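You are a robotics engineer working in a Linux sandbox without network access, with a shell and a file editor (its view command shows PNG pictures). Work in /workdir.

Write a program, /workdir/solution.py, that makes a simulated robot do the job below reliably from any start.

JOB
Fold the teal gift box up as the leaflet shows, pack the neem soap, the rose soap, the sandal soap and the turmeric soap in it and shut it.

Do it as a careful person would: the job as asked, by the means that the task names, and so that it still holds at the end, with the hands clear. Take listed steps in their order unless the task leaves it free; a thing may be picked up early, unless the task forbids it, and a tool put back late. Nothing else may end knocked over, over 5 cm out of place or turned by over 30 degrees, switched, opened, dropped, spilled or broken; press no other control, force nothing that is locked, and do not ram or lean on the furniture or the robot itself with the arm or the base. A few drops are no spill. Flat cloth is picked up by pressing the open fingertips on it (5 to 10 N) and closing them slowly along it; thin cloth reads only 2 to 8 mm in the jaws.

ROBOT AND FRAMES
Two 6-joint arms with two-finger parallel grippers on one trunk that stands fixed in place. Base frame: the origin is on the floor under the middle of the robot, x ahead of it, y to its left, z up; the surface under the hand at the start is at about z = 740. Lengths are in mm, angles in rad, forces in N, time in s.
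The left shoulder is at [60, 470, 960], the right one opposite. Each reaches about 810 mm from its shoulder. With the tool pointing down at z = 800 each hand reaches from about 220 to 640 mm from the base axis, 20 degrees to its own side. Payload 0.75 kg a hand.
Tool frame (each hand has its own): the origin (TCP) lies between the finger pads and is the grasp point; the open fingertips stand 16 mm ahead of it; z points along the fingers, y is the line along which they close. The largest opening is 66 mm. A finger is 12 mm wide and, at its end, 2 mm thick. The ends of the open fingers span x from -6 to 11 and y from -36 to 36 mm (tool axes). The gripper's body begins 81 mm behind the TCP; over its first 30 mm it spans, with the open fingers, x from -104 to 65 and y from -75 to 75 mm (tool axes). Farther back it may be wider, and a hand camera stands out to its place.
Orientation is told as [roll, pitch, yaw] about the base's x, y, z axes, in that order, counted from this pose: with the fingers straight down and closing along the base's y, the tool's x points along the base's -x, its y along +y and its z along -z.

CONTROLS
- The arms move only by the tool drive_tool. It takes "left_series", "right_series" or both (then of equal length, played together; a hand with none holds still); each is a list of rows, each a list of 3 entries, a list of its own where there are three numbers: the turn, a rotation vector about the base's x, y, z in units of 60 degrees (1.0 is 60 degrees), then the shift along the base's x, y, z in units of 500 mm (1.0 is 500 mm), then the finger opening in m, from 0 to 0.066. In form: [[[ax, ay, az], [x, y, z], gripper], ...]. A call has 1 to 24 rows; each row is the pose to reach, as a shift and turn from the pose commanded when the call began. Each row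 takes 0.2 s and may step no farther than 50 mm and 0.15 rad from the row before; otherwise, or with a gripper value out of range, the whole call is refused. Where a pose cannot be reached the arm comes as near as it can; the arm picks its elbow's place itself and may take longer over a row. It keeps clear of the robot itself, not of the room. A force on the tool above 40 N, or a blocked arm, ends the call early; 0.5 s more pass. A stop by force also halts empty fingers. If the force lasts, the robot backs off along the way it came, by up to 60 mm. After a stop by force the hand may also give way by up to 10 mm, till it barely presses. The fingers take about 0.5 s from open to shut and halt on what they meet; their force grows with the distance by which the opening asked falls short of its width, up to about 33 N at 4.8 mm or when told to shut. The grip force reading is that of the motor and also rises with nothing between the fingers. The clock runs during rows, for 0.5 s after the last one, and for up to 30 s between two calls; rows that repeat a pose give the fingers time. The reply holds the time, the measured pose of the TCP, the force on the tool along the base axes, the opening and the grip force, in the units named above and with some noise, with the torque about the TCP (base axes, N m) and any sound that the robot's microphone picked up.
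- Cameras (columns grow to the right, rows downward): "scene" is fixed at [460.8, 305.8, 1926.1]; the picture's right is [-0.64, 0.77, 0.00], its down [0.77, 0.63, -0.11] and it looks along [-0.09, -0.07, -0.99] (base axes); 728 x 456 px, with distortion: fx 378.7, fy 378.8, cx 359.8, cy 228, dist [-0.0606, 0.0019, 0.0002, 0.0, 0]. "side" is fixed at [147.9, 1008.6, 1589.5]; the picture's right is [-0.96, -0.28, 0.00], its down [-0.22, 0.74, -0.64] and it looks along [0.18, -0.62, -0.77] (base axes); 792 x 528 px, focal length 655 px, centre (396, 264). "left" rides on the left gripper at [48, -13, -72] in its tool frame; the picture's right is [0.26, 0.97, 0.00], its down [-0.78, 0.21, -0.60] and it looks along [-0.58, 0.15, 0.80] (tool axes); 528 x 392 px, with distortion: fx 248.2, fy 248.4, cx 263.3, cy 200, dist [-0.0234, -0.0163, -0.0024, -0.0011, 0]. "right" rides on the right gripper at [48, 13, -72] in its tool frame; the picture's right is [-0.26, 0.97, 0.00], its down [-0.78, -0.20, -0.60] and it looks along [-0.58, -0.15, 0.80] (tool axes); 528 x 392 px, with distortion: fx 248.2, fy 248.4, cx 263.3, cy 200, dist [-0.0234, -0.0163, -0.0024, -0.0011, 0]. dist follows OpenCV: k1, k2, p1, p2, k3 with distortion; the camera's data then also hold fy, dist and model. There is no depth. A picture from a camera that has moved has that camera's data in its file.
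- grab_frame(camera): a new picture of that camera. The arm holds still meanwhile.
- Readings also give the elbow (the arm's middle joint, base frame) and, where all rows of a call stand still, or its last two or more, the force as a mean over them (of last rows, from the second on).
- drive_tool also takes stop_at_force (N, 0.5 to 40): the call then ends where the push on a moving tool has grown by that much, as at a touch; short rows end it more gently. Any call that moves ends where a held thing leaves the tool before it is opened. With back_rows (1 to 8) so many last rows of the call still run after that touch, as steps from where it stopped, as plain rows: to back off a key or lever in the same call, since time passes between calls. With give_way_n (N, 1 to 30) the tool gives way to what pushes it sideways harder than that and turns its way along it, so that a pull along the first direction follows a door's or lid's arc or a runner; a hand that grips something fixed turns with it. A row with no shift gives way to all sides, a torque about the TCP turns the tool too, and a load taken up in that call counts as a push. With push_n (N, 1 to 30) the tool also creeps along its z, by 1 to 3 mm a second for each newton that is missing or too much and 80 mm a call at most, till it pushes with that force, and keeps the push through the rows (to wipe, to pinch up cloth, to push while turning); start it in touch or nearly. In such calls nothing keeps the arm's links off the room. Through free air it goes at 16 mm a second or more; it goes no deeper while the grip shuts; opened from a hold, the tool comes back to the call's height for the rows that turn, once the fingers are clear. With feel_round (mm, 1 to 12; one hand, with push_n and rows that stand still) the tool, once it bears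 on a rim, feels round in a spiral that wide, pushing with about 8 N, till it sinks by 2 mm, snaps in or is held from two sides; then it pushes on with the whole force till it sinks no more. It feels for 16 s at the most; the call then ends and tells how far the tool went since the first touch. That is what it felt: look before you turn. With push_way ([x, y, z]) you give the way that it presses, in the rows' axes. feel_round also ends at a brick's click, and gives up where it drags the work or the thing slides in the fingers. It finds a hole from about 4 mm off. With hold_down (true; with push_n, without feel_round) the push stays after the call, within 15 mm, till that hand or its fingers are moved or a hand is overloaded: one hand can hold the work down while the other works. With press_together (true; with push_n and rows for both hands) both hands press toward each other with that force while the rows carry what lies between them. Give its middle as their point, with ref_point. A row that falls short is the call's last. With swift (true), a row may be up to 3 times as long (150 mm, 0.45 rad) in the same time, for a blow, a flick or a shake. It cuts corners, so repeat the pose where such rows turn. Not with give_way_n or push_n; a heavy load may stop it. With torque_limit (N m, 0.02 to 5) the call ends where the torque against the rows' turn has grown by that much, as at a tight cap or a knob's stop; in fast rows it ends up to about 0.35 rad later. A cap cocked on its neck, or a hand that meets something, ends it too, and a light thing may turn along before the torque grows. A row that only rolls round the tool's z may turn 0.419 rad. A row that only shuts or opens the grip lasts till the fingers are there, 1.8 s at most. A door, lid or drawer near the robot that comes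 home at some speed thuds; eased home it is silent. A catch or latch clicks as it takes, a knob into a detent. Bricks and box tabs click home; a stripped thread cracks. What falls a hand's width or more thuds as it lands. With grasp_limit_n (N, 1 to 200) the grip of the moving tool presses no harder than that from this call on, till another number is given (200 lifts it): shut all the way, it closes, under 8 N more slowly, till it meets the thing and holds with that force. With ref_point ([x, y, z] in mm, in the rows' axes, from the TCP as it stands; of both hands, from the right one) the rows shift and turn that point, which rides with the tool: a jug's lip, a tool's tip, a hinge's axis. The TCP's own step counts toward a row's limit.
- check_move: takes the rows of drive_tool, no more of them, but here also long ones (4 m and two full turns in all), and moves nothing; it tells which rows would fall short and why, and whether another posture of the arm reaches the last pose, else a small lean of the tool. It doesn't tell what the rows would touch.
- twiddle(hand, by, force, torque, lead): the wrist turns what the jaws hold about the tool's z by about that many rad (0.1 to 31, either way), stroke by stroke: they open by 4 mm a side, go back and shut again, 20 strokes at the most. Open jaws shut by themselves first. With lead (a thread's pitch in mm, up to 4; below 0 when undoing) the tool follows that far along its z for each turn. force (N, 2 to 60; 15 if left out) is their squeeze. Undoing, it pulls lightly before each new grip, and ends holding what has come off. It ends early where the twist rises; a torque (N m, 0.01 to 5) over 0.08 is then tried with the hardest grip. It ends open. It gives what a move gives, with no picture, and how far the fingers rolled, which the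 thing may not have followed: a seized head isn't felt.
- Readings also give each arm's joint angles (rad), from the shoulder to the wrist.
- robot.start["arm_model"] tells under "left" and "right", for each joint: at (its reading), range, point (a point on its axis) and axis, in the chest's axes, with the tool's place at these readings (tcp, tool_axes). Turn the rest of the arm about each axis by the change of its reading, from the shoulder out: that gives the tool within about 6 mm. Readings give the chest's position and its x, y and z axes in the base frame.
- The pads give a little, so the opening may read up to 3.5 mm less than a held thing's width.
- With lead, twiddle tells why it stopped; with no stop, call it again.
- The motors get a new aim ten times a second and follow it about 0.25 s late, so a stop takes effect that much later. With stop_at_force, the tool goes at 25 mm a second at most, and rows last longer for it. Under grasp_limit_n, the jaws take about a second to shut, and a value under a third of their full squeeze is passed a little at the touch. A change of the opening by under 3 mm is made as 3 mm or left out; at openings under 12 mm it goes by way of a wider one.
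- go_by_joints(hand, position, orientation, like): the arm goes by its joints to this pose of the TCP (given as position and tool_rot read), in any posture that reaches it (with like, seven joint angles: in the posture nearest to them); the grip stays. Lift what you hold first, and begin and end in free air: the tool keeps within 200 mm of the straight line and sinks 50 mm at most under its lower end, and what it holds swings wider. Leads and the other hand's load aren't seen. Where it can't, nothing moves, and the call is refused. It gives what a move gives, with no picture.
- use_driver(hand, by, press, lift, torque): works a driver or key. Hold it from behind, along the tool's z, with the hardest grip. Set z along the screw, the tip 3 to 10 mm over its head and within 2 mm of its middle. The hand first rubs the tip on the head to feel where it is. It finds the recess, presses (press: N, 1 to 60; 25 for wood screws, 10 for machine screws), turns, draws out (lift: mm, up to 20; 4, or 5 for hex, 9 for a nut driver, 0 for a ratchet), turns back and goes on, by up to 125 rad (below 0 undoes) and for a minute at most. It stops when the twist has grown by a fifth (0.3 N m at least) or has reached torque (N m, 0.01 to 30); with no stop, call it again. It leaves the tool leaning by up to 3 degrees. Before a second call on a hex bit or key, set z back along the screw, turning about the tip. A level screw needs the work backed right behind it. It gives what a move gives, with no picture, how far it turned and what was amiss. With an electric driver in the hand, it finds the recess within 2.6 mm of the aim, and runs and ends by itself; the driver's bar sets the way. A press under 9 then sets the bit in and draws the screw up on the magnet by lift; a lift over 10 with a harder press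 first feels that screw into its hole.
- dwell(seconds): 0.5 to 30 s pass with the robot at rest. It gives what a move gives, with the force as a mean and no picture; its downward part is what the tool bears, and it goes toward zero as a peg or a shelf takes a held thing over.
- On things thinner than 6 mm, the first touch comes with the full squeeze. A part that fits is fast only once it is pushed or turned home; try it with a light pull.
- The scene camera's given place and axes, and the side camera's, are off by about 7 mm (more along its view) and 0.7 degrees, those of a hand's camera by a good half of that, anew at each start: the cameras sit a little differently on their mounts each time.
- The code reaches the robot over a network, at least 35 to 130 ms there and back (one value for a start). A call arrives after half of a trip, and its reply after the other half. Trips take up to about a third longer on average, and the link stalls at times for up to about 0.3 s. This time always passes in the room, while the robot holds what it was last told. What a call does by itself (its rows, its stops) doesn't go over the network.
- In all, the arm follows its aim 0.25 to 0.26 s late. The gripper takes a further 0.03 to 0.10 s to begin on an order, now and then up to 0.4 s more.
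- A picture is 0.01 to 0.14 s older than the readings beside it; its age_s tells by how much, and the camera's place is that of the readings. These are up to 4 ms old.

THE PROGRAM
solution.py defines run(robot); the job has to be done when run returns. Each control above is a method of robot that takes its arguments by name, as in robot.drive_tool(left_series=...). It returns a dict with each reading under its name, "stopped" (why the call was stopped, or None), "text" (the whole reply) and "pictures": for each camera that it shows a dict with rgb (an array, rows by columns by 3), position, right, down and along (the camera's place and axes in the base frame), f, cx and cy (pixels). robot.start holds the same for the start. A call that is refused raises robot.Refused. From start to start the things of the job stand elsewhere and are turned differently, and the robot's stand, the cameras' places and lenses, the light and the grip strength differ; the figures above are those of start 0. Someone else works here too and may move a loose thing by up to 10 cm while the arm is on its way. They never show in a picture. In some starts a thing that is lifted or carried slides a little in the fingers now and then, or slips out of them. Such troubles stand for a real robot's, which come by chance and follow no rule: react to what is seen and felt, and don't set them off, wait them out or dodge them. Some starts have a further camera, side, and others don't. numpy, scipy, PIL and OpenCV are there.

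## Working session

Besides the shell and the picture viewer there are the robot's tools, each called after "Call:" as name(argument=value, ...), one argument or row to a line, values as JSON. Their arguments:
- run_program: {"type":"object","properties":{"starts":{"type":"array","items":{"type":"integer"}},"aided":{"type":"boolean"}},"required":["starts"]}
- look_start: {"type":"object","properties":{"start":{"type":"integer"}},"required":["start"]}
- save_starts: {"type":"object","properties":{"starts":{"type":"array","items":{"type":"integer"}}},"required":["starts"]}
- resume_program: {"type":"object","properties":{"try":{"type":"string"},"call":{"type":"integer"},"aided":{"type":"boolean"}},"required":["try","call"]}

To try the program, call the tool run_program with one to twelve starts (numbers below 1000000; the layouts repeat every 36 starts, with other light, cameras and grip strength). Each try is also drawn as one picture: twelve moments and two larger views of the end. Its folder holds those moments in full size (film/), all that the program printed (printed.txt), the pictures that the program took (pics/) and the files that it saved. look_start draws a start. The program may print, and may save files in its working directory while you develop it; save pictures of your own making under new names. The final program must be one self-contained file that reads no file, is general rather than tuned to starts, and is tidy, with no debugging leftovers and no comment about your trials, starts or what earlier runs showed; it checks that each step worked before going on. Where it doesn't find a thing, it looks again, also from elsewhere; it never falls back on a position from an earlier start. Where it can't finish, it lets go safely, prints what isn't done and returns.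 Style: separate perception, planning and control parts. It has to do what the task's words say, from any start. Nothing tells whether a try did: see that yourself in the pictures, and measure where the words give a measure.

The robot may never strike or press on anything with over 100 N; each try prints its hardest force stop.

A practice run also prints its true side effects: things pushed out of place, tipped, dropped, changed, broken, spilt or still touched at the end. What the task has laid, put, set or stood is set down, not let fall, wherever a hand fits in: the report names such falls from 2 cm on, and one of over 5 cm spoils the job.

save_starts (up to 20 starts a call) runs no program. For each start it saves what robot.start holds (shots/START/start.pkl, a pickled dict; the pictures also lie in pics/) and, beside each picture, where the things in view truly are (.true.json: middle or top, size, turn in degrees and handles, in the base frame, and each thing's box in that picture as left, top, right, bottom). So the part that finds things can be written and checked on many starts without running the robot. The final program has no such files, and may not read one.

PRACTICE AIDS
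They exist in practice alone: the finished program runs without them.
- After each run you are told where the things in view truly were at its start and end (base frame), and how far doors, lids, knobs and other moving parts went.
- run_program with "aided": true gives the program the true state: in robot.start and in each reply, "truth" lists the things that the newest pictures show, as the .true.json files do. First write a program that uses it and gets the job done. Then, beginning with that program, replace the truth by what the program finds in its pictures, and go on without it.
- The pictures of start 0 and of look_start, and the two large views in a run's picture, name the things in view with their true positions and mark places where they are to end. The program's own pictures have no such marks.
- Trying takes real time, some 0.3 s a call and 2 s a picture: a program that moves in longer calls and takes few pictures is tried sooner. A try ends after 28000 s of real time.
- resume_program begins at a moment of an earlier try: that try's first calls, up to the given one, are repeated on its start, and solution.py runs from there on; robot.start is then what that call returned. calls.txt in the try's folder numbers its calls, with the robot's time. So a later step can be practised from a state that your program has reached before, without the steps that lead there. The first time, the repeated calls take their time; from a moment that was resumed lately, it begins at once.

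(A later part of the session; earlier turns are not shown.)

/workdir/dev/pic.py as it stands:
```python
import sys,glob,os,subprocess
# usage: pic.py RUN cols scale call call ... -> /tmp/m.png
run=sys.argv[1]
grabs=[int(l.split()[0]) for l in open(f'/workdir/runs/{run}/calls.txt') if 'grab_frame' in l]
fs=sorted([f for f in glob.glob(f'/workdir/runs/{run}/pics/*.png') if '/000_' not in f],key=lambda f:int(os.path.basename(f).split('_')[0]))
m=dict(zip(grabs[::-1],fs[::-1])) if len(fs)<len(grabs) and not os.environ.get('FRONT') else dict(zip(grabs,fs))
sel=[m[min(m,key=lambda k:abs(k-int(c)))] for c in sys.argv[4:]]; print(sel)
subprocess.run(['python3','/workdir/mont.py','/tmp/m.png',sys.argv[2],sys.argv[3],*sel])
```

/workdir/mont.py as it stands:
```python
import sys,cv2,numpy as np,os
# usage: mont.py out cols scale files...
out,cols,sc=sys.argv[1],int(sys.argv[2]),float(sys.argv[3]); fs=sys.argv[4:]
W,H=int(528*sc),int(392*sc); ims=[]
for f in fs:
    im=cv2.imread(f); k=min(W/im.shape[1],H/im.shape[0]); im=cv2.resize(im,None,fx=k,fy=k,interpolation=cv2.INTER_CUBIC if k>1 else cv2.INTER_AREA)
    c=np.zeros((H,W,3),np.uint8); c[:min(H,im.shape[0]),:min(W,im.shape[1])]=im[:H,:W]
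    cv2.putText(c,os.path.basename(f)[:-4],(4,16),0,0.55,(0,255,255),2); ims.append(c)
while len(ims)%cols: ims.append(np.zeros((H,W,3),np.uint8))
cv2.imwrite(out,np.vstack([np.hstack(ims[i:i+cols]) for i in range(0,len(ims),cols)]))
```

```bash
cd /workdir && sed -n 1278,1712p solution.py
```

```text
class Blocked(Exception):
    """A move cannot go on: the hand has met something, the place is out of reach, or the work has moved."""


class Link:
    """The robot, its arms and its latest readings."""

    def __init__(self, robot):
        self.robot, self.readings, self.clicks = robot, robot.start, 0
        self.arms = {side: Arm(self, side) for side in SHOULDER}

    def wait(self, seconds):
        self.readings = self.robot.dwell(seconds=seconds)
        why = self.readings['stopped']
        if why:
            self.recover(self.arms['left' if 'left hand' in why else 'right'])
            raise Blocked(why)

    def play(self, arm, steps, **options):
        """Sends an arm its steps of (joints, opening, push); goes on where only a grip has lost touch."""
        while steps:
            rows, states = arm.rows(steps)
            arm.has_pressed = any(push.any() for *_, push in [arm.state, *steps])
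            try:
                self.readings = self.robot.drive_tool(**options, **{arm.side + '_series': rows})
            except self.robot.Refused as why:
                raise Blocked(why) from why
            self.clicks += self.readings['text'].count('click')
            why = self.readings['stopped'] or ('out of reach' if 'out of reach' in self.readings['text'] else None)
            if why:
                self.recover(arm)
                if 'left the tool' not in why:
                    raise Blocked(why)
                done = int(np.argmin([np.abs(q - arm.state.q).sum() for q, _, _ in steps[:len(states)]]))
            else:
                done, (arm.commanded, arm.state) = len(states), states[-1]
            steps = steps[done:]

    def recover(self, moved):
        """A stop ends the commands of both arms, so a hand that was holding the box down presses anew."""
        moved.state = moved.state._replace(gap=min(WIDEST, moved.width()))
        moved.relax(slack=bool(self.readings['stopped']))
        if self.readings['stopped']:
            other = self.arms[OTHER[moved.side]]
            push = other.state.push
            other.relax(slack=True)
            if push.any():
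                other.follow([other.aim()._replace(push=push)])


class Arm:
    """One arm, commanded in true coordinates, ahead of its joints' play, sag and give."""
    PLAY = vec(3, 16, 8, 2, 4.5, 3.5) / 1000        # rad
    SAG = vec(0, 3.2, 1.1, 8, 3, 0) / 1000          # rad per N m of its own weight
    STIFFNESS = vec(105, 245, 280, 30, 80, 12)      # N m per rad
    ROLL_END = JOINT_HIGH[5] - 0.05
    State = namedtuple('State', 'q heading gap push')

    def __init__(self, link, side):
        self.link, self.side, self.flaws = link, side, Flaws(side)
        self.has_pressed = False   # in its last move, whether that was finished or not
        self.state = self.State(self.joints(), np.zeros(6), min(WIDEST, self.width()), np.zeros(3))
        self.relax()

    def width(self):
        return self.link.readings[self.side + '_width']

    def joints(self):
        """Joint readings, worked back from the tool's pose, which is told more finely."""
        readings = self.link.readings
        fine = inverse(self.side, vec(*readings[self.side + '_position']), tool_axes(readings, self.side))
        coarse = np.delete(readings[self.side + '_joint angles'], 2) * JOINT_SIGNS[self.side]
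        return fine if np.abs(fine - coarse).max() < 0.05 else coarse

    def measured(self):
        return Way(*self.flaws.forward(self.joints()), self.width())

    def aim(self):
        return Way(*self.flaws.forward(self.state.q), self.state.gap, self.state.push)

    def lag(self):
        return np.linalg.norm(self.measured().p - self.aim().p)

    def joints_for(self, p, R, roll):
        """Joints for one pose or many, coming from a roll of the wrist; at the end of its travel the wrist stays behind."""
        q = self.flaws.inverse(p, R)
        q[..., 5] = np.clip(roll + (q[..., 5] - roll + np.pi) % (2 * np.pi) - np.pi, -self.ROLL_END, self.ROLL_END)
        return q

    def solve(self, way, roll=0.0):
        q = self.joints_for(way.p, way.R, roll)
        if joint_margin(q) < 0.01:
            raise Blocked('out of reach')
        return q

    def can_reach(self, way):
        return joint_margin(self.joints_for(way.p, way.R, 0.0)) > 0.02

    def command(self, state):
        p, R, points, directions = chain(self.side, state.q)
        masses = ((0.8, points[1:3].mean(0), 2), (0.75, points[2:4].mean(0), 3), (1.0, points[3] + R[:, 2] * 85, 6))

        def torques(force, at):
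            return (directions * np.cross((at - points) / 1000, force)).sum(1)

        weight = sum(torques(-9.81 * mass * UP, at) * (np.arange(6) < borne_by) for mass, at, borne_by in masses)
        return (state.q - self.SAG * weight + self.PLAY * state.heading
                + torques(state.push, p + R @ TIP) / self.STIFFNESS)

    def relax(self, slack=False):
        """Take the present pose for the one that was aimed at; slack joints stand in the middle of their play."""
        self.state = self.state._replace(q=self.joints(), push=np.zeros(3))
        self.commanded = self.command(self.state._replace(heading=np.zeros(6)) if slack else self.state)

    def rows(self, steps):
        """The rows of one call, and the command and the state after each step that they take."""
        origin, start = forward(self.side, self.commanded)
        rows, states, state, last = [], [], self.state, self.commanded
        for q, gap, push in steps:
            state = self.State(q, np.clip(state.heading + (q - state.q) / 0.0015, -1, 1), gap, push)
            command = self.command(state)
            parts = ways_between(*(Way(*forward(self.side, joints), gap) for joints in (last, command)), 46, 0.14)
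            if rows and len(rows) + len(parts) > 24:
                break
            rows += [[(turn_between(start, way.R) / (np.pi / 3)).tolist(), ((way.p - origin) / 500).tolist(),
                      float(np.clip(gap, 0, WIDEST)) / 1000] for way in parts]
            last = command
            states.append((command, state))
        return rows, states

    def follow(self, ways, step=30.0, spin=0.11, jaw=100.0, **options):
        """Go straight from way to way, by at most so many mm, rad and mm of opening a row."""
        steps, q = [], self.state.q
        for a, b in zip([self.aim(), *ways], ways):
            for way in ways_between(a, b, step, spin, jaw):
                q = self.solve(way, q[5])
                steps.append((q, way.gap, way.push))
        self.link.play(self, steps, **options)

    def reach(self, way, tolerance=0.7, tries=2):
        """Go to a way through free air, and mend what is left of the error."""
        for _ in range(tries):
            self.relax()
            self.follow([way])
            if self.lag() < tolerance:
                break

    def travel(self, way, height):
        """Rise, and swing by the joints to above a way, with the fingertips so high over the table."""
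        def going_up(w, q):
            """Joints on the way up from w, drawing in where the arm is too short."""
            yield q
            top = max(w.p[2], TABLE + height + TIP[2])
            inward = unit((SHOULDER[self.side] - w.p) * (1, 1, 0))
            for z in np.linspace(w.p[2], top, int((top - w.p[2]) / 35) + 2)[1:]:
                joints = self.joints_for(vec(*w.p[:2], z) + np.arange(0, 200, 5)[:, None] * inward, w.R, q[5])
                if joint_margin(joints).max() > 0.02:
                    yield joints[np.argmax(joint_margin(joints) > 0.02)]

        self.relax()
        rise, fall = list(going_up(self.aim(), self.state.q)), list(going_up(way, self.solve(way)))
        count = int((np.abs(fall[-1] - rise[-1]) / vec(0.08, 0.08, 0.08, 0.13, 0.13, 0.13)).max()) + 1
        swing = [*np.linspace(rise[-1], fall[-1], count + 1)[1:], fall[-1]]
        self.link.play(self, [(q, self.state.gap, np.zeros(3)) for q in rise[1:]] + [(q, way.gap, np.zeros(3)) for q in swing])

    def get_to(self, way, height):
        """Travel with an empty hand; where that is broken off, draw back and try once more."""
        try:
            self.travel(way, height)
        except Blocked:
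            self.draw_back(self.state.gap, 25)
            self.travel(way, height)

    def draw_back(self, gap, distance):
        """Lets go and retreats: along the fingers if the arm can, else upwards, else up and away from the trunk."""
        for direction in (-self.aim().R[:, 2], UP, unit(UP + X)):
            with suppress(Blocked):
                self.relax()
                way = self.aim().opened(gap)
                return self.follow([way, way, way.shifted(direction * distance)], jaw=12)

    def pinch(self, force):
        self.follow([self.aim().opened(0)] * 3, jaw=8, grasp_limit_n=force)

    def slide_down(self, force):
        """Bears down on what is pinched, and eases the grip till the fingers slide."""
        self.relax()
        down = self.aim()._replace(gap=0, push=-force * UP)
        self.follow([down])
        self.follow([down] * 3, grasp_limit_n=8)
        self.relax()

    def let_go(self, gap=26.0, distance=APPROACH):
        way = self.aim().shifted(0).opened(gap)
        self.follow([way, way, way.backed(distance)], jaw=12)

    def press(self, way):
        """Come down on the way's point and bear on it with its push."""
        self.reach(way.shifted(UP * 4.5))
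        self.follow([way.shifted(UP * 0.5), way], step=3)

    def press_flat(self, way):
        """Press on something that lies flat on the table, and learn from the touch how high the hand truly is."""
        self.press(way)
        for _ in range(4):
            error = self.measured().p[2] - way.p[2] - 0.5
            if error > 8:
                raise Blocked('the hand has come down on something')
            self.flaws.shoulder[2] -= error
            if abs(error) < 0.9:
                return
            self.follow([way], step=3)

    def rock_off(self):
        """Eases a leaning hand towards upright about its lower fingertip, which may have dug into the card
        and would lift it. Jaws that have something between them open first."""
        for _ in range(3):
            way = self.aim()
            axis, lower = np.cross(UP, way.R[:, 2]), -np.clip(way.R[2, 1] / 0.3, -1, 1) / 2
            if np.linalg.norm(axis) < sin(26):
                return
            tip, gap = way.p + way.R @ (TIP + Y * lower * way.gap) + UP / 2, WIDEST if way.gap > 5 else way.gap
            with suppress(Blocked):
                self.follow([tips_at(tip, turn(unit(axis), angle) @ way.R, gap, lower * gap) for angle in (0, 8, 16, 24)], jaw=8)

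    def lift(self, by=70.0):
        way = self.aim()
        self.follow([way.shifted(UP * 3), way.shifted(UP * by)])


# ======================================================================================
# The job
# ======================================================================================

EARS = {'right': ('right front ear', 'left front ear'), 'left': ('right back ear', 'left back ear')}
# Poses of the box that suit the stages of the work.
FOR_BLANK, FOR_RIGHT_SIDE, FOR_FRONT = vec(345, 40, 0), vec(355, -25, 25), vec(345, -30, 95)
FOR_RIGHT_WING, FOR_LEFT_WING, FOR_PACKING = vec(340, -10, 112), vec(345, -5, 72), vec(360, -35, 95)
ROLLED = {'front wall': 86, 'wall top': 72, 'inner wall': 105}
LOCKED = {'front wall': 90, 'wall top': 90, 'inner wall': 89}
SPRUNG = [{'front wall': 46, 'wall top': 60, 'inner wall': angle} for angle in (5, 25, 45)]
SHUT = {'back wall': 88, 'lid': 92, 'flap': 90, 'left wing': 90, 'right wing': 90}
RAISED = [{'back wall': 28, 'lid': 2, 'flap': 48}, {'back wall': 14, 'lid': 20, 'flap': 48}]
OPEN = {'back wall': 46, 'lid': 5, 'flap': 48}
HALF_DOWN = {**SHUT, 'back wall': 90, 'lid': 61, 'flap': 50}
AJAR = [{**SHUT, 'lid': 69, 'flap': 58}, {'back wall': 50, 'lid': 50, 'flap': 58, 'left wing': 55}]


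class Bench:
    """What all steps of the job share: looking, keeping the arms out of each other's way, and moving things about."""

    def __init__(self, robot):
        self.link, self.eyes = Link(robot), Eyes(robot)
        self.arms, self.box = self.link.arms, self.eyes.box
        self.watching = {}   # the arms that are out of the way, and the point that each one looks at
        self.pictures = self.planner = self.tray = None
        self.is_in_doubt = False   # whether something was misjudged, so that the next look is taken from all round

    # ---- The arms

    def take(self, side, alone=True):
        """The arm for a move; the other one gets out of its way."""
        if alone and OTHER[side] not in self.watching:
            self.park(OTHER[side])
        self.watching.pop(side, None)
        return self.arms[side]

    def park(self, *sides):
        target = self.box.middle()
        for side in sides:
            if side not in self.watching or np.linalg.norm(self.watching[side] - target) > 70:
                self.arms[side].get_to(watching_way(*PARKING[side], target), max(170, self.box.height() + 20))
                self.watching[side] = target

    def attempt(self, move, *arguments):
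        """Makes a move; where that is broken off, the hands let go and draw back."""
        try:
            move(*arguments)
            return True
        except Blocked:
            self.free_hands()
            return False

    def free_hands(self):
        """The hands let go; one that holds the box down stays till the other is out of the way."""
        for side in sorted(self.arms.keys() - self.watching.keys(), key=lambda side: self.arms[side].state.push.any()):
            arm = self.arms[side]
            if arm.state.push.any():
                with suppress(Blocked):
                    self.park(OTHER[side])
            if arm.has_pressed:
                arm.rock_off()
            arm.draw_back(min(WIDEST, arm.width() + 14), 60)

    def placed(self, ways):
        return [way.placed(self.box.pose) for way in ways]

    def hover(self, arm, way, height):
        """Brings a hand over a way, and sees that the box is still where it was."""
        arm.travel(way.placed(self.box.pose), max(height, self.box.height() + 15))
        if not self.eyes.box_is_in_place(self.eyes.shoot('scene')):
            raise Blocked('the box has been moved')

    def grip(self, arm, way, force, gap=30):
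        self.hover(arm, way.opened(gap).backed(APPROACH), 70)
        self.is_in_doubt = True
        arm.reach(way.opened(gap).placed(self.box.pose))
        arm.pinch(force)
        if not CARD / 2 < arm.width() < 2 * CARD:
            raise Blocked('the card is not between the fingers')
        self.is_in_doubt = False

    def hold(self, option):
        arm = self.take(option.side, alone=False)
        self.hover(arm, option.ways[0], 80)
        arm.press_flat(option.ways[0].placed(self.box.pose))
        return arm

    # ---- Looking

    def look(self, *guesses):
        """Finds the box anew, with the hands that hold nothing out of the way; from other places where that fails."""
        free = [side for side, arm in self.arms.items() if not arm.state.push.any()]
        self.park(*free)
        if self.is_in_doubt:   # a panel that is seen edge-on is easily misjudged
            self.is_in_doubt, guesses = False, [*guesses, self.as_before(*self.eyes.worked)]
            self.pictures = self.pictures_from(lookout_ways(self.arms, LOOKOUTS, [self.box.middle()]))
        else:
            self.pictures = self.eyes.shoot('scene', *free)
        for pictures in self.looks(self.arms, [self.box.middle()]):
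            if self.eyes.locate(pictures, guesses or [{}]):
                return
            self.free_hands()
        raise Unfinished('the box is not to be seen')

    def looks(self, sides, targets):
        """The pictures at hand; then new ones, with these hands looking at the targets from one lookout after another."""
        yield self.pictures
        for lookout in LOOKOUTS:
            self.pictures = self.pictures_from(lookout_ways(sides, [lookout], targets))
            yield self.pictures

    def as_before(self, *names):
        return {name: self.box.angles[name] for name in names}

    def pictures_from(self, views):
        """Pictures of each hand from its ways, and then of all cameras with the arms out of the way."""
        pictures = []
        for side, ways in views.items():
            for way in filter(self.arms[side].can_reach, ways):
                self.take(side).get_to(way, way.p[2] - TABLE - TIP[2])
                self.link.wait(0.5)
                pictures += self.eyes.shoot(side)
        self.park(*self.arms)
        self.link.wait(0.5)
        return pictures + self.eyes.shoot(*CAMERAS)

    def calibrate(self, views):
        for attempt in range(3):
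            self.pictures = self.pictures_from(views)
            if self.eyes.calibrate(self.pictures[-len(CAMERAS):], search=attempt or not views) and self.eyes.calibrate(self.pictures):
                for side, arm in self.arms.items():
                    arm.flaws = self.eyes.flaws(side)
                return
        raise Unfinished('the flat blank is not to be seen')

    def look_for_tray(self):
        for pictures in self.looks(['right'], [vec(500, -300)]):
            self.tray, clearness = find_tray(self.eyes.views(pictures))
            if clearness > 0.2:
                return
        raise Unfinished('the tray is not to be seen')

    def find_soap(self, pictures, name):
        return find_soap(self.eyes.views(pictures), name, self.planner.room)

    # ---- Moving the box and the tray

    def ready(self, steps, usual, angles=(), also_clear_of=()):
        """An option for each of the steps; the box is moved first where that is needed."""
        trays = [self.tray, *also_clear_of]
        for ease, room in ((0.09, 4), (0.06, 0), (0.04, 0), (0.04, 0), (0.02, -5)):
            shape = {**self.box.angles, **dict(angles)}
            chosen = [self.planner.choose(options, self.box.pose, ease) for options in steps]
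            if None not in chosen and self.planner.clearance(self.box.pose, shape, trays)[0] > room:
                return chosen
            by_side = max(self.box.angles['left side'], self.box.angles['right side']) > 55
            goal = self.planner.box_place(steps, shape, trays, usual if by_side else self.box.pose, turnable=by_side)
            if np.linalg.norm((goal - self.box.pose) * (1, 1, 3)) > 7:
                self.attempt(self.carry if by_side else self.slide, goal)
                self.look()
        raise Unfinished('the box cannot be brought within reach')

    def slide(self, goal):
        """Drags the flat blank under a pressing finger."""
        options = [Option(side, [holding_way(u, v, 0, flip, 7)], None)
                   for side in SHOULDER for flip in FLIPS for u, v in ((40, 0), (40, 50), (40, -50))]
        option = max(options, key=lambda option: min(0.15, self.planner.comfort(option, [self.box.pose, goal]).min()))
        self.take(option.side)
        arm = self.hold(option)
        arm.follow([option.ways[0].placed(goal)], step=12)
        self.box.pose = goal
        arm.lift()

    def carry(self, goal):
        """Moves the box over the table by one of its sides."""
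        option, path = self.planner.carrying(self.box, goal, [self.tray])
        arm = self.take(option.side)
        self.grip(arm, option.ways[0], 25, 46)
        arm.follow([option.ways[0].placed(pose) for pose in path], step=15, spin=0.07)
        self.box.pose = path[-1]
        arm.let_go()

    def move_tray(self, goal, sideways_first=False):
        for _ in range(4):
            if np.linalg.norm((goal - self.tray)[:2]) < 18:
                return
            self.attempt(self.slide_tray, [vec(self.tray[0], *goal[1:])] * sideways_first + [goal])
            self.look()
            self.look_for_tray()
        raise Unfinished('the tray cannot be moved')

    def slide_tray(self, stops):
        """Drags the tray under a finger that presses on its floor, between the soaps."""
        soaps = [self.find_soap(self.pictures, name) for name in SOAP_HUES]
        offset = free_spot(self.tray, [pose for pose, clearness in soaps if clearness.max() > SOAP_SEEN])
        yaw = np.degrees(np.arctan2(*(self.tray[:2] - SHOULDER['right'][:2])[::-1]))
        ways = [tray_way(pose + offset, yaw) for a, b in zip([self.tray, *stops], stops) for pose in np.linspace(a, b, 6)]
        arm = self.take('right')
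        arm.travel(ways[0], 70)
        arm.press_flat(ways[0])
        arm.follow(ways[1:], step=12)
        arm.lift()
```

```bash
cd /workdir && sed -n 1713,1932p solution.py; sed -n 885,952p solution.py
```

```text
class Job(Bench):
    """The steps of the job."""

    def __init__(self, robot):
        super().__init__(robot)
        self.home, self.ear_turns = None, Counter()
        self.steps = [('clearing the work place', self.get_ready), ('folding the sides up', self.fold_sides),
                      ('folding the ears in', self.fold_ears), ('locking the front wall', self.fold_front),
                      ('creasing the wings and the flap', self.fold_lid_edges), ('folding the back wall up', self.fold_back),
                      ('packing the soaps', self.pack_soaps), ('shutting the lid', self.shut_lid),
                      ('putting the tray back', self.tidy_up), ('pressing the lid home', self.seat_lid)]

    def do(self, step):
        """Does a step, and takes it up again where an arm is held up between its moves."""
        for again in range(3):
            if again and self.planner:
                self.attempt(self.look, self.as_before(*self.eyes.worked))
            if self.attempt(step):
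                return
        raise Unfinished('an arm is blocked')

    # ---- Getting ready

    def get_ready(self):
        self.calibrate({})
        self.calibrate({'right': [watching_way(x, y, height, self.box.middle())
                                  for x, y, height in ((400, -220, 200), (480, -110, 150), (290, -60, 150))]})
        self.planner = Planner(Room(self.eyes.views(self.pictures)))
        self.look_for_tray()
        self.home = self.tray.copy() if self.home is None else self.home
        flat, usual = self.box.angles, vec(*FOR_BLANK[:2], self.box.pose[2])
        sides_up = {**flat, 'left side': 90, 'right side': 90}
        boxes = [(usual, flat), (FOR_RIGHT_SIDE, flat)] + [(pose, sides_up) for pose in np.linspace(FOR_RIGHT_SIDE, FOR_FRONT, 6)]
        self.move_tray(self.planner.tray_place(self.tray, boxes, 35, 690), sideways_first=True)
        goal = self.planner.box_place([lever_options('left side', 'left')], flat, [self.tray], usual, turnable=False)
        for _ in range(3):
            if np.linalg.norm((goal - self.box.pose)[:2]) > 30:
                self.attempt(self.slide, vec(*goal[:2], self.box.pose[2]))
                self.look()
        self.calibrate({side: calibrating_ways(side) for side in self.arms})

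    # ---- Panels that lie flat

    def angle(self, name):
        return self.box.angles[name] + (self.box.angles['wall top'] if name == 'inner wall' else 0)

    def fold(self, name, side, usual, least, beyond):
        """Creases a panel beyond upright, till it stands at the least angle by itself."""
        crease = 'wall top' if name == 'inner wall' else name
        for stroke in range(14):
            if self.angle(name) >= least:
                return
            lever = self.ready([lever_options(name, side)], usual, {name: 90})[0].choice
            arm, angle = self.take(side), self.angle(name)
            if angle < (18, 11)[stroke % 2]:   # where the edge is barely off the table, both strokes get their turn
                self.attempt(self.prise, arm, lever, angle, (-2.4, -2.9, -2.0)[stroke % 3], lever.pull + stroke // 2 % 4)
            else:
                least -= 4 * (angle > 0.85 * least)   # a further stroke would gain little
                self.attempt(self.bend, arm, lever, angle, beyond)
            ears = [ear for ear in CREASES if PANELS[ear].parent == name]
            self.look(self.as_before(crease, *ears))
        raise Unfinished(f'the {name} does not stay up')

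    def land(self, arm, way):
        self.hover(arm, way, 65)
        arm.press_flat(way.placed(self.box.pose))

    def leave(self, arm, lever, behind, tilt):
        """Frees the panel while the heel still holds the card; rocks the heel off it, for it may have dug in; and rises."""
        arm.state = arm.state._replace(gap=arm.width())
        arm.follow(self.placed([lever.way(behind, tilt, WIDEST, press=9)]), jaw=8)
        arm.follow(self.placed([lever.way(behind, share * tilt, WIDEST, height)
                                for share, height in ((1, 0), (0.75, 0), (0.5, 0), (0.5, 3), (0.5, 25), (0.3, 60))]), step=20)

    def prise(self, arm, lever, angle, tilt, pull):
        """Pinches a flat panel lightly between heel and edge, the toe on the table, and tips it up."""
        behind, tilt = lever.close, tilt * (angle < 4)
        span = lever.depth + behind
        self.land(arm, lever.way(behind, 0, span + 4))
        arm.follow(self.placed([lever.way(behind, tilt, span + 4)] * 2 + [lever.way(behind, tilt, span).opened(span - 10)] * 4),
                   grasp_limit_n=lever.squeeze)
        if arm.width() < span - 8.5:   # the toe has slipped over the edge
            return self.leave(arm, lever, behind, 0)
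        arm.follow(self.placed(lever.prising(behind, tilt, arm.width(), pull)))
        self.link.wait(4)
        self.leave(arm, lever, behind, 47)

    def bend(self, arm, lever, angle, goal):
        behind = min(0.78 * lever.depth, WIDEST - 5 - lever.depth * cos(angle))
        self.land(arm, lever.way(behind, 0, WIDEST - 1))
        for ways, force in zip(lever.bending(behind, angle, goal), (7, 12, 16)):
            arm.follow(self.placed(ways), jaw=4, grasp_limit_n=force)
            if arm.width() > arm.state.gap + 4:   # the panel's edge has jammed on the toe
                break
        self.link.wait(9 if goal > 120 else 6)   # card takes its set slowly
        self.leave(arm, lever, behind, lever.TILT)

    def fold_sides(self):
        self.fold('left side', 'left', self.box.pose, 85, 153)
        self.fold('right side', 'right', FOR_RIGHT_SIDE, 85, 153)

    def fold_lid_edges(self):
        self.fold('right wing', 'left', FOR_RIGHT_WING, 90, 160)
        self.fold('left wing', 'left', FOR_LEFT_WING, 40, 88)
        self.fold('flap', 'left', FOR_LEFT_WING, 40, 88)

    # ---- The ears

    def ear_is_in(self, name, tries):
        """An ear whose turn was broken off springs back too far, and would jam the wall beside it."""
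        turns = self.ear_turns[name]
        return self.box.angles[name] > (74 if turns < 2 else 62) and (turns > 0 or tries > 7)

    def fold_ears(self):
        holds = {'right': holding_options('left', 185, 20, 9), 'left': holding_options('right', -145, -25, 9)}
        for tries in range(12):
            if not all(self.ear_is_in(name, tries) for name in self.ear_turns):
                self.is_in_doubt = True
                self.look()
            todo = {side: [name for name in names if not self.ear_is_in(name, tries)] for side, names in EARS.items()}
            steps = {side: [holds[side]] + [ear_options(name, self.box.angles, side) for name in names]
                     for side, names in todo.items() if names}
            if not steps:
                return
            side = next(iter(steps))
            hold, *options = self.ready(sum(steps.values(), []), FOR_FRONT)
            if not self.attempt(self.turn_ears, hold, dict(zip(todo[side], options))):
                self.look(self.as_before(*todo[side]))
        raise Unfinished('the ears do not stay in')

    def turn_ears(self, hold, options):
        self.take(hold.side)
        holder = self.hold(hold)
        for name, option in options.items():
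            arm, start = self.take(option.side, alone=False), self.box.angles[name]
            there, back = (ear_ways(name, self.box.angles, option.choice, np.linspace(a, b, int(abs(b - a) / 8) + 2), upright)
                           for a, b, upright in ((start, 152, False), (152, 92, True)))
            self.grip(arm, there[0], 14, 46)
            self.eyes.limits[name] = UPRIGHT
            arm.follow(self.placed(there[1:]), spin=0.145)
            self.link.wait(3)
            self.ear_turns[name] += 1
            arm.follow(self.placed(back[1:]), spin=0.145)
            arm.let_go()
            self.look({name: 86, **self.as_before(PANELS[name].parent)})
        holder.lift()

    # ---- The front wall

    def front_is_locked(self):
        return self.box.angles['front wall'] > 77 and self.angle('inner wall') > 145

    def fold_front(self):
        self.fold('inner wall', 'right', FOR_FRONT, 52, 115)
        for again in range(6):
            is_lying = self.box.angles['front wall'] < 16
            hold, rolling, seating, *raising = self.ready(front_steps(self.box.angles)[:3 + is_lying], FOR_FRONT)
            if again or self.box.angles['front wall'] < 72:
                self.attempt(self.roll_front, hold, rolling.choice, raising)
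                self.look(ROLLED, *SPRUNG, self.as_before(*LOCKED))
            for tries in range(3):
                if self.box.angles['front wall'] < 72:
                    break
                is_home = self.attempt(self.lock_front, rolling.choice, seating.ways[0]) or tries == 2
                self.look(LOCKED, *SPRUNG)
                if is_home and self.front_is_locked() and self.link.clicks >= (1 if again else 2):
                    return self.eyes.settle(LOCKED)
        raise Unfinished('the inner wall does not lock')

    def roll_front(self, hold, roller, raising):
        """Stands the front wall up and rolls the inner wall over it, till its tabs stand on the base."""
        self.take(hold.side)
        holder = self.hold(hold)
        for option in raising * 3:
            if self.box.angles['front wall'] < 16:
                self.raise_wall(self.take('right', alone=False), option.choice)
        arm, wall = self.take('right', alone=False), self.box.angles['front wall']
        self.hover(arm, roller.behind_wall(wall), 100)
        arm.reach(roller.behind_wall(wall).placed(self.box.pose))
        arm.follow(self.placed(roller.standing(wall)), step=10)
        arm.follow(self.placed(roller.tucking()), jaw=3, step=4, spin=0.06, grasp_limit_n=200)
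        arm.follow(self.placed([roller.astride(24, 3, -10)._replace(push=-6 * UP)]), step=3)
        arm.relax()
        for pull in (4, 14):   # where the tabs scrape hard on the base, the arm helps the inner finger
            if arm.width() > 15:
                arm.follow([arm.aim().shifted(turn(UP, self.box.pose[2]) @ X * -pull).opened(0)] * 3)
        arm.follow([arm.measured().opened(0)])
        arm.slide_down(10)
        arm.let_go(max(30, arm.width() + 14), 80)
        self.park('right')
        holder.rock_off()
        holder.lift()

    def raise_wall(self, arm, flip):
        up, back = wall_raising_ways(self.box.angles, flip)
        self.grip(arm, up[0], 20)
        arm.follow(self.placed(up[1:]))
        self.link.wait(2)
        arm.follow(self.placed(back))
        arm.let_go(32)
        self.look({'front wall': 21}, {'front wall': 10})

    def lock_front(self, roller, seating):
        """Squeezes both walls together, slides the fingers down them till the tabs click in, and presses them home."""
        arm, astride = self.take('right'), roller.way(-10, 12, 0, 26)
        self.hover(arm, astride, 75)
        arm.reach(astride.placed(self.box.pose))
        arm.pinch(200)
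        arm.slide_down(15)
        arm.let_go(26, 70)
        arm.travel(seating.placed(self.box.pose), 70)
        arm.press(seating.placed(self.box.pose))
        arm.lift(40)

    # ---- The back wall

    def lid_angle(self):
        """The lid's angle to the table: 180 when it is shut."""
        return self.box.angles['back wall'] + self.box.angles['lid']

    return [grip_on(name, {**angles, name: stop, panel.parent: side}, u, s * 126, -s * Y, flip) for stop, side in zip(stops, sides)]


def holding_way(u, v, lean, flip, force):
    """Shut fingers press the card down, the hand leaning so far towards the lid."""
    return tips_at(vec(u, v, CARD - 0.5), axes(vec(-sin(lean), 0, -cos(lean)), flip * X), 0, push=-force * UP, lowest=True)


def wall_raising_ways(angles, flip):
    """Lifts the front wall by the inner wall, which stands on it, and eases it half way back."""
    start, top = angles['front wall'], 52.0

    def way(wall, hand):
        bent = {**angles, 'front wall': wall, 'inner wall': angles['inner wall'] + hand - (wall - start)}
        return grip_on('inner wall', bent, -144.7, 0, X, flip)

    hand = min(0.6 * (top - start), 115 - start - angles['wall top'] - angles['inner wall'])
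    return ([way(start + (top - start) * t, hand * t) for t in np.linspace(0, 1, 9)],
            [way(wall, hand) for wall in np.linspace(top, 0.58 * top, 5)[1:]])


class Roller:
    """Open jaws astride the front wall: the outer finger stands it up, the inner one tucks the inner wall in."""
    TILT = 38.0

    def __init__(self, flip):
        self.flip = flip

    def way(self, inward, height, tilt, gap):
        """The outer fingertip so far inward of the front wall's crease, and so high."""
        R = axes(vec(sin(tilt), 0, -cos(tilt)), -self.flip * X)
        return tips_at(PANELS['front wall'].hinge + vec(inward, 0, height), R, gap, self.flip * gap / 2)

    def behind_wall(self, wall):
        return self.way(-49 * cos(wall) - max(7, 52 * cos(wall + 55)) - 10, max(4, 40 * sin(wall) - 10), 12, WIDEST)

    def standing(self, wall):
        arc = [self.way(-40 * cos(a) - 1.4, 40 * sin(a) - 1.4 * cos(a), 25, WIDEST) for a in np.linspace(wall + 8, 90, 8)]
        return ([self.way(6 - 56 * cos(wall), max(4, 40 * sin(wall) - 10), 12, WIDEST)] + arc
                + [self.way(1, 40, 25, WIDEST), self.way(1, 40, self.TILT, WIDEST)])

    def astride(self, inward, height, tilt):
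        """The inner fingertip at a place, and the outer finger on the upright front wall."""
        gap = (inward + 1) / cos(tilt) if tilt > 0 else (inward + 1) * cos(tilt) - (48.7 - height) * sin(tilt)
        return self.way(inward - gap * cos(tilt), height - gap * sin(tilt), tilt, gap)

    def tucking(self):
        """The inner fingertip goes round the inner wall's crease."""
        ways = []
        for angle in (-35, -15, 0, 15, 30, 45, 58, 68):
            inward, height = 7.5 + 39 * cos(angle), 48.5 - 39 * sin(angle)
            ways.append(self.astride(inward, height, max(-10, np.degrees(np.arctan2(height - 40, inward)))))
        return ways

    def keys(self):
        return [self.behind_wall(18), self.way(1, 40, self.TILT, WIDEST), self.way(1, 14, 0, 8)]


def seating_way(flip):
    """The fingertips on top of the front wall."""
    return tips_at(vec(-60, 0, 52.5), axes(-UP, flip * Y), 20, push=-22 * UP)


# Where the soaps go (u, v), and how far off their middle they are held so that the fingers miss the ears.
SOAP_PLACES = [(-16, 41, 0), (-16, -41, 0), (34, 41, -15), (34, -41, 15)]
SOAP_GRIP_DEPTH = 12.0
```

```bash
cd /workdir && python3 dev/pic.py 124_start1058 3 1 366 367 368 384 385 387 422 423 424
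```

```text
['/workdir/runs/124_start1058/pics/394_scene.png', '/workdir/runs/124_start1058/pics/395_left.png', '/workdir/runs/124_start1058/pics/396_right.png', '/workdir/runs/124_start1058/pics/412_scene.png', '/workdir/runs/124_start1058/pics/413_right.png', '/workdir/runs/124_start1058/pics/415_scene.png', '/workdir/runs/124_start1058/pics/451_scene.png', '/workdir/runs/124_start1058/pics/452_left.png', '/workdir/runs/124_start1058/pics/453_right.png']
```

View /tmp/m.png

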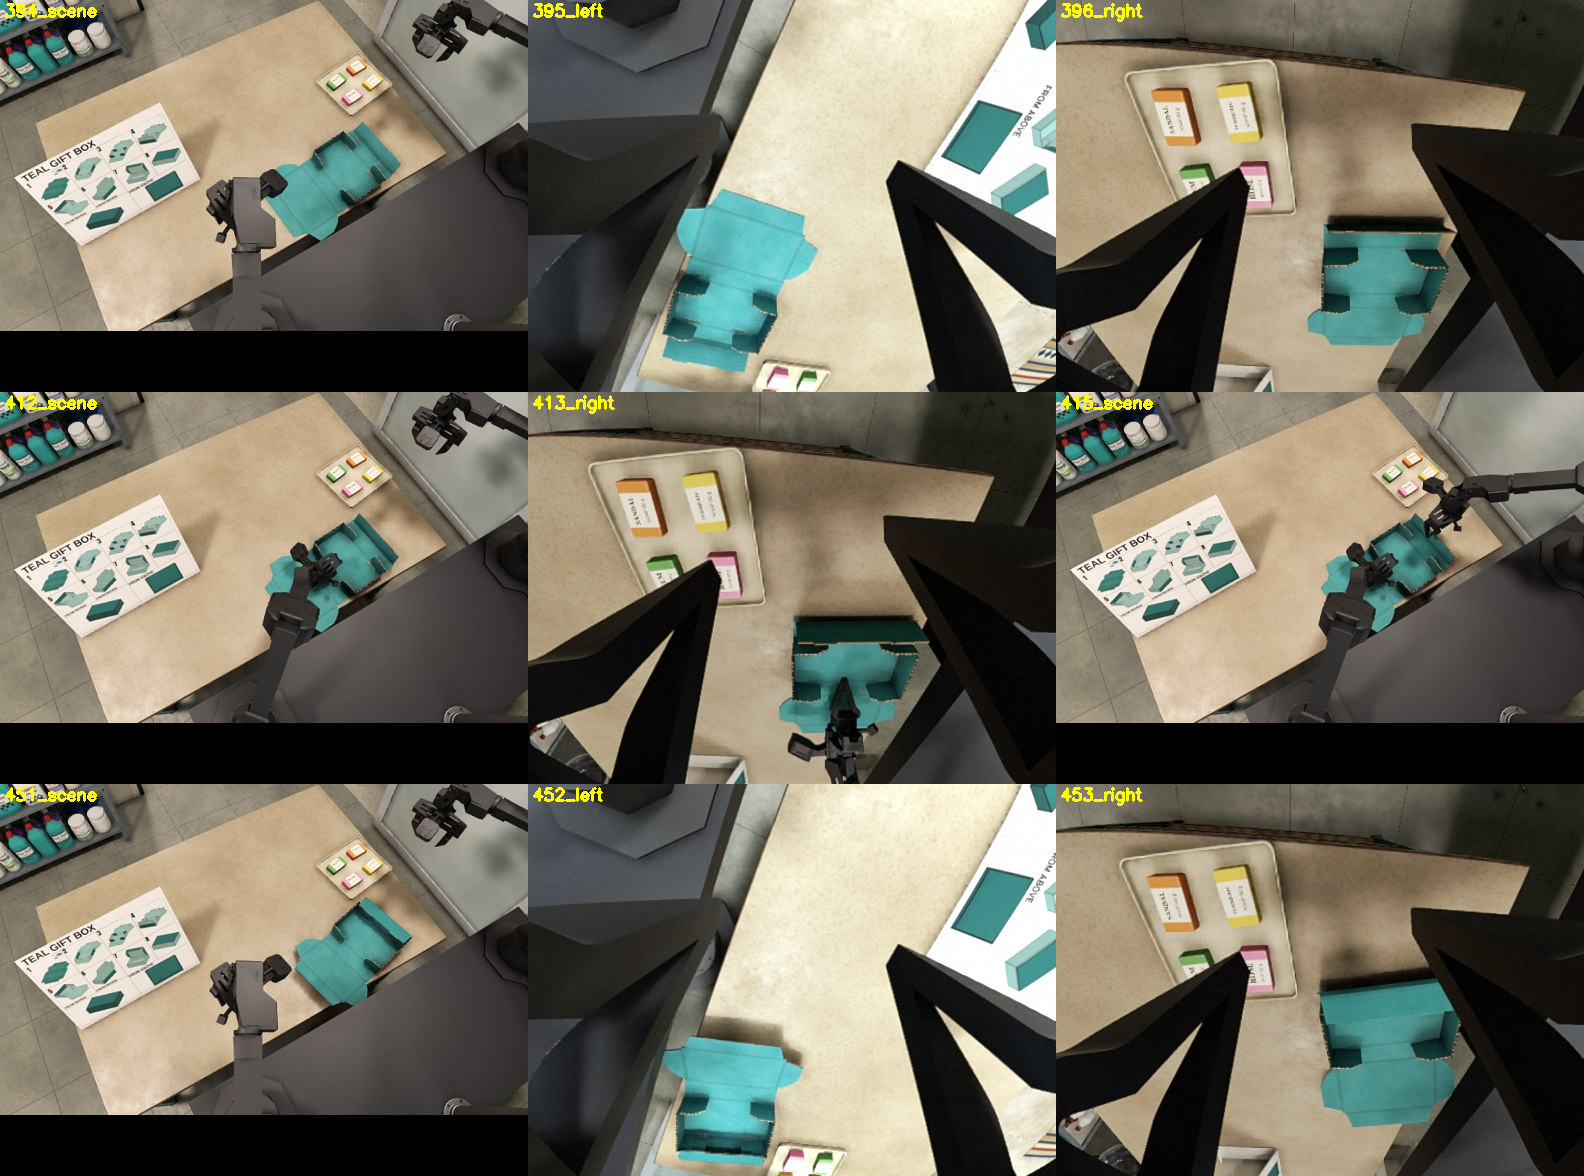

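```bash
cd /workdir && cmp solution.py dev/final_v4.py && echo same; cat src/z_dev.py | head -150; ls src dev
```

```text
same


# ---- development only
import os, pickle, time, traceback
np.set_printoptions(linewidth=220, suppress=True, precision=0)
NAMES = {n: 'teal gift box ' + n.replace('wing', 'lid wing').replace('flap', 'lid flap') for n in CREASES}
SHORT = {n: ''.join(w[0] for w in n.split()) for n in CREASES}
class D: override, peeking, job, records, frame = False, set(), None, [], np.zeros(3)
def log(*a):
    with open('log.txt', 'a') as f: print(*[round(float(x), 1) if isinstance(x, (float, np.floating)) else x for x in a], file=f)
Arm.grip_force = lambda s: s.link.readings[s.side + '_grip_force']
class Counting:
    before = spy = None
    def __init__(s, robot): s.robot, s.n, s.start, s.t, s.Refused = robot, 0, robot.start, 0, robot.Refused
    def __getattr__(s, name):
        def call(**kw):
            r = getattr(s.robot, name)(**kw); s.n += 1
            if name == 'grab_frame': s.last = r
            else:
                s.t = r['time']; t = [l for l in r['text'].split('\n') if any(w in l.lower() for w in ('heard', 'reach', 'leant', 'struck'))]
                if r['stopped'] and s.before:
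                    held = [k for k in ('left', 'right') if k + '_series' not in kw and D.job.arms[k].state.push.any()]
                    if held: log('   stop', s.n, r['stopped'][:60], 'holder F', np.int32(s.before[held[0] + '_force']), '->', np.int32(r[held[0] + '_force'])); s.spy = held[0]
                elif s.spy: log('   again', s.n, [k[0] + str(len(v)) for k, v in kw.items() if 'series' in k], np.int32(r[s.spy + '_force'])); s.spy = None
                s.before = r
                if t or (r['stopped'] and 'left the tool' not in r['stopped']): log('  !!', s.n, [k[0] for k in kw if 'series' in k], (r['stopped'] or '')[:70], str(t)[:100], *[np.int32(r[k[:-6] + 'force']) for k in kw if 'series' in k])
            return r
        return call
def true_box(th, x):
    """Pose and angles from the truth, nan where not in view."""
    out = np.full(17, np.nan)
    for n, f in NAMES.items():
        if f in th: out[ANGLE[n]] = th[f]['now']
    if 'teal gift box' in th:
        b = th['teal gift box']; yaw = x[2] + (b['yaw'] + 90 - x[2] + 180) % 360 - 180; num = den = 0
        for n in ('left side', 'right side', 'front wall', 'back wall'):
            if NAMES[n] in th:
                a = np.cross(PANELS[n].outward, UP) @ turn(UP, yaw).T; t = vec(*th[NAMES[n]]['axis']); c = np.cross(a, t * np.sign(a @ t))[2]; num += np.degrees(c); den += 1
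        out[:3] = *b['centre'][:2], yaw + (num / den if den else 0)
        out[:3] += D.frame; out[:2] += np.radians(D.frame[2]) * vec(40 - out[1], out[0] - 345)
    return out
class TracedEyes(Eyes):
    def shoot(s, *cameras):
        out = []
        for c in cameras:
            p = Eyes.shoot(s, c)[0]; p.n, p.truth = s.robot.n, {t['name']: t for t in s.robot.last.get('truth') or []}; out.append(p)
        return out
    def adopt(s, fit): s.fit = fit; return Eyes.adopt(s, fit)
    def report(s, kind, pictures, before, guesses, ok, t0):
        th = {}
        for p in pictures[-3:]: th.update(p.truth)
        x = s.fit.x; true = true_box(th, x); e = x[:17] - true
        D.records.append(dict(kind=kind, pics=[(p.n, p.camera) for p in pictures], before=before, guesses=guesses, after=x, true=true, th=th, ok=ok))
        pickle.dump((s.mounts, D.records), open('records.pkl', 'wb'))
        show = [n for n in CREASES if abs(x[ANGLE[n]] - before[ANGLE[n]]) > 4 or abs(e[ANGLE[n]]) > 5 or any(n in g for g in guesses)]
        with np.printoptions(precision=1):
            log(s.robot.n, f't{s.robot.t:.0f}', kind, np.int32(x[:3]), 'e', e[:3], f'{s.fit.agreeing}/{s.fit.contradicted}', '' if ok else 'UNSOUND',
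                *[f"{SHORT[n]}={x[ANGLE[n]]:.0f}" + ('' if np.isnan(true[ANGLE[n]]) else f"({true[ANGLE[n]]:.0f})") for n in show], f'{time.process_time() - t0:.1f}s')
        if D.override and kind == 'look' and th:
            if np.nanmax(np.abs(np.r_[e[:3], 0]) / (3.5, 3.5, 1.5, 1)) > 1 and D.job.fine: s.box.pose = true[:3].copy(); log('   OVERRIDE pose')
            for n in CREASES:
                if abs(e[ANGLE[n]]) > 7 or not ok and not np.isnan(true[ANGLE[n]]): s.box.angles[n] = true[ANGLE[n]]; log('   OVERRIDE', n)
            return True
        return ok
    def calibrate(s, pictures, search=False):
        b, t0 = s.unknowns(), time.process_time(); ok = s.report('cal', pictures, b, [], Eyes.calibrate(s, pictures, search), t0)
        if len(pictures) > 3: log('   errors', s.errors)
        D.job.fine = len(pictures) > 10
        if D.job.fine: D.frame = D.frame + (D.records[-1]['after'][:3] - D.records[-1]['true'][:3]); D.job.fine = list(D.frame)
        return ok
    def locate(s, pictures, guesses):
        b, t0 = s.unknowns(), time.process_time(); return s.report('look', pictures, b, guesses, Eyes.locate(s, pictures, guesses), t0)
    def box_is_in_place(s, pictures):
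        ok = Eyes.box_is_in_place(s, pictures)
        if not ok: x = s.unknowns(); log('   hover', s.robot.n, f'MOVED {true_box(pictures[0].truth, x)[:3] - x[:3]}')
        return ok
def peek(tag, arm=None, cams=('scene',)):
    job = D.job; th = {}
    for p in job.eyes.shoot(*cams): th.update(p.truth)
    true = true_box(th, job.eyes.unknowns()); o = ''; back = turn(UP, -job.box.pose[2]); seen = job.__dict__.setdefault('shown', np.zeros(17))
    if arm: o = f"{arm.side[0]} err {back @ (arm.measured().p - arm.aim().p)} w {arm.width()}/{arm.state.gap:.0f} g {arm.grip_force()} F {back @ job.link.readings[arm.side + '_force']}"
    if th.get('teal gift box', {}).get('tilt', 0) > 0.8: o += f" TILT {th['teal gift box']['tilt']}"
    log('     ', job.link.robot.n, tag, o, '|', np.r_[(back @ vec(*(true - job.eyes.unknowns()[:17])[:2], 0))[:2], true[2] - job.box.pose[2]], *[f'{SHORT[n]}={true[ANGLE[n]]:.0f}' for n in CREASES if abs(true[ANGLE[n]] - seen[ANGLE[n]]) > 1.5])
    job.shown = np.where(np.abs(true - seen) > 1.5, true, seen)
STACK = []
def traced(cls, name, brief=None):
    plain = getattr(cls, name)
    def wrapper(s, *a, **k):
        if brief: log(' ', name, *brief(s, *a, **k))
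        STACK.append(name)
        try: return plain(s, *a, **k)
        except Blocked as why: log('   blocked in', name, str(why)[:50]) if brief else 0; raise
        finally: STACK.pop()
    setattr(cls, name, wrapper)
for name in ('turn_ears', 'roll_front', 'raise_wall', 'lock_front', 'close_lid', 'raise_lid', 'stand_lid_up', 'tuck_flap', 'free_hands', 'press_lid'): traced(Job, name, lambda s, *a: [])
for name in ('slide', 'carry', 'push_box', 'slide_tray'): traced(Job, name, lambda s, g: [np.array(g).ravel()])
for name in ('prise', 'bend'): traced(Job, name, lambda s, arm, lever, *a: [arm.side, lever.hinge[:2], lever.flip])
traced(Job, 'carry_soap', lambda s, n, *a: [n])
def after(cls, name, then):
    plain = getattr(cls, name)
    def wrapper(s, *a, **k): r = plain(s, *a, **k); then(s, r, *a); return r
    setattr(cls, name, wrapper)
def followed(arm, r, *a):
    if STACK and STACK[-1] in D.peeking and sys._getframe(2).f_code.co_name == STACK[-1]: peek(f'L{sys._getframe(2).f_lineno}', arm, CAMERAS)
import sys
after(Arm, 'follow', followed)
after(Arm, 'slide_down', lambda s, r, f: D.peeking and peek('slid', s))
after(Arm, 'pinch', lambda s, r, f: log('   pinch', s.width(), s.grip_force()))
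after(Arm, 'press_flat', lambda s, r, w: log('   touch', s.side, s.flaws.shoulder[2] - D.job.eyes.flaws(s.side).shoulder[2], 'err', np.round(s.measured().p - w.p, 1).tolist()))
after(Lever, 'prising', lambda s, r, b, t, w, p: log('   slack', w - s.depth - b))
after(Link, 'wait', lambda s, r, t: STACK[-1:] in (['prise'], ['bend']) and log('   widths', *[f'{a.width()}/{a.state.gap:.0f} g{a.grip_force()} F{np.linalg.norm(r0[k + "_force"]):.0f}' for r0 in [s.readings] for k, a in s.arms.items() if a.state.push.any()]))
def seen_tray(s, r):
    th = {k: v for p in s.pictures[-3:] for k, v in p.truth.items()}; t = th.get('guest soap tray')
    log('  tray', s.tray, t and s.tray - (*t['centre'][:2], s.tray[2] - (s.tray[2] - t['yaw'] + 90) % 180 + 90))
after(Job, 'look_for_tray', seen_tray)
def seen_soap(s, r, name):
    th = {k: v for p in s.pictures[-3:] for k, v in p.truth.items()}; t = th.get(name)
    log('  ', name, r, 'in box', (turn(UP, -s.box.pose[2]) @ (r - s.box.pose))[:2], t and ('e', r - (*t['centre'][:2], r[2] - (r[2] - t['yaw'] + 90) % 180 + 90), t['centre'][2], t['tilt']))
after(Job, 'look_for_soap', seen_soap)
def keep(job, *_):
    arms = {k: {f: tuple(v) if f == 'state' else v.__dict__ if f == 'flaws' else v for f, v in a.__dict__.items() if f != 'link'} for k, a in job.arms.items()}
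    job.kept[job.link.robot.n] = pickle.dumps((arms, job.box.pose, job.box.angles, job.eyes.errors, job.eyes.mounts, job.tray, job.home, job.watching, job.fine, job.eyes.worked))
    pickle.dump((job.kept, job.planner and job.planner.room.__dict__), open('kept.pkl', 'wb'))
after(Job, 'look', keep); after(Job, 'calibrate', keep)
def begin(robot, source=None, n=None):
    job = D.job = Job.__new__(Job); job.kept, job.fine = {}, False
    if source and 'pictures' not in robot.start or source and len(robot.start['pictures']) < 3: robot.start['pictures'] = pickle.load(open('/workdir/shots/0/start.pkl', 'rb'))['pictures']
    Job.__init__(job, Counting(robot)); job.eyes.__class__ = TracedEyes
    if source:
        kept, room = pickle.load(open(f'/workdir/runs/{source}/kept.pkl', 'rb')); job.link.robot.n = n
        arms, job.box.pose, job.box.angles, job.eyes.errors, job.eyes.mounts, job.tray, job.home, job.watching, job.fine, job.eyes.worked = pickle.loads(kept[n])
        D.frame = np.array(job.fine or np.zeros(3)); job.planner = Planner(Room.__new__(Room)); job.planner.room.__dict__.update(room)
        for k, d in arms.items(): job.arms[k].__dict__.update(d); job.arms[k].state = Arm.State(*d['state']); job.arms[k].flaws = Flaws(k); job.arms[k].flaws.__dict__.update(d['flaws'])
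    return job
def steps(job, first=0, last=99):
    try:
        for name, step in job.steps[first:last]: log('==', name); job.do(step)
        print('DONE', job.link.robot.n, job.link.robot.t)
    except (Unfinished, Blocked) as why: log('UNFINISHED', why); print('UNFINISHED', name, why)
    except Exception: log(traceback.format_exc()); print(traceback.format_exc()[-500:])
def resumed(robot, *cases):
    """Begins at the one of the cases (run, call) whose time fits."""
    def when(run, n): return [float(l.split()[1]) for l in open(f'/workdir/runs/{run}/calls.txt') if l.split()[0] == str(n)][0]
    run, n = min(cases, key=lambda c: abs(when(*c) - robot.start.get('time', 0)) if 'time' in robot.start else 0)
    log('resumed', run, n); return begin(robot, run, n)
dev:
brief.py
cal.pkl
cal3.pkl
calfit.py
calfit2.py
calfit3.py
carve.py
chain.py
colours.py
design.py
e10.py
e11.py
e12.py
e13.py
e14.py
e15.py
e16.py
e17.py
e18.py
e19.py
e2.py
e20.py
e21.py
e22.py
e23.py
e24.py
e3.py
e4.py
e5.py
e6.py
e7.py
e8.py
e9.py
ears.py
earstops.py
final_v1.py
final_v2.py
final_v3.py
final_v4.py
fitk.py
fitk2.py
fitk3.py
fitplay.py
flatfit.py
flex.py
hues.py
hull.npy
kin.py
lay.py
meas.py
mkkept.py
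mock.py
mosaic.npy
p0.py
p1.py
p10.py
p11.py
p12.py
p13.py
p14.py
p2.py
p3.py
p4.py
p5.py
p6.py
p7.py
p8.py
p9.py
pic.py
pl.py
q1.py
recs.py
rehover.py
relook.py
replay.py
rooms.py
rooms2.py
rooms3.py
shade_stats.py
show_look.py
soapeval.py
soapeval2.py
src_067
src_v1
src_v2
src_v3
src_v4
tops.py
verify.py
x0.py
x1.py
y0.py
y1.py
y2.py
y3.py
y4.py

src:
a_geometry.py
b_box.py
c_sight.py
c_things.py
c_track.py
d_plan.py
e_control.py
ed.py
f_job.py
g_run.py
mk.sh
mock.py
x_ear.py
x_ear3.py
x_lid.py
x_look.py
x_peek.py
x_prise.py
x_res.py
x_roll.py
x_run.py
x_stop.py
x_stuck.py
z_dev.py
```

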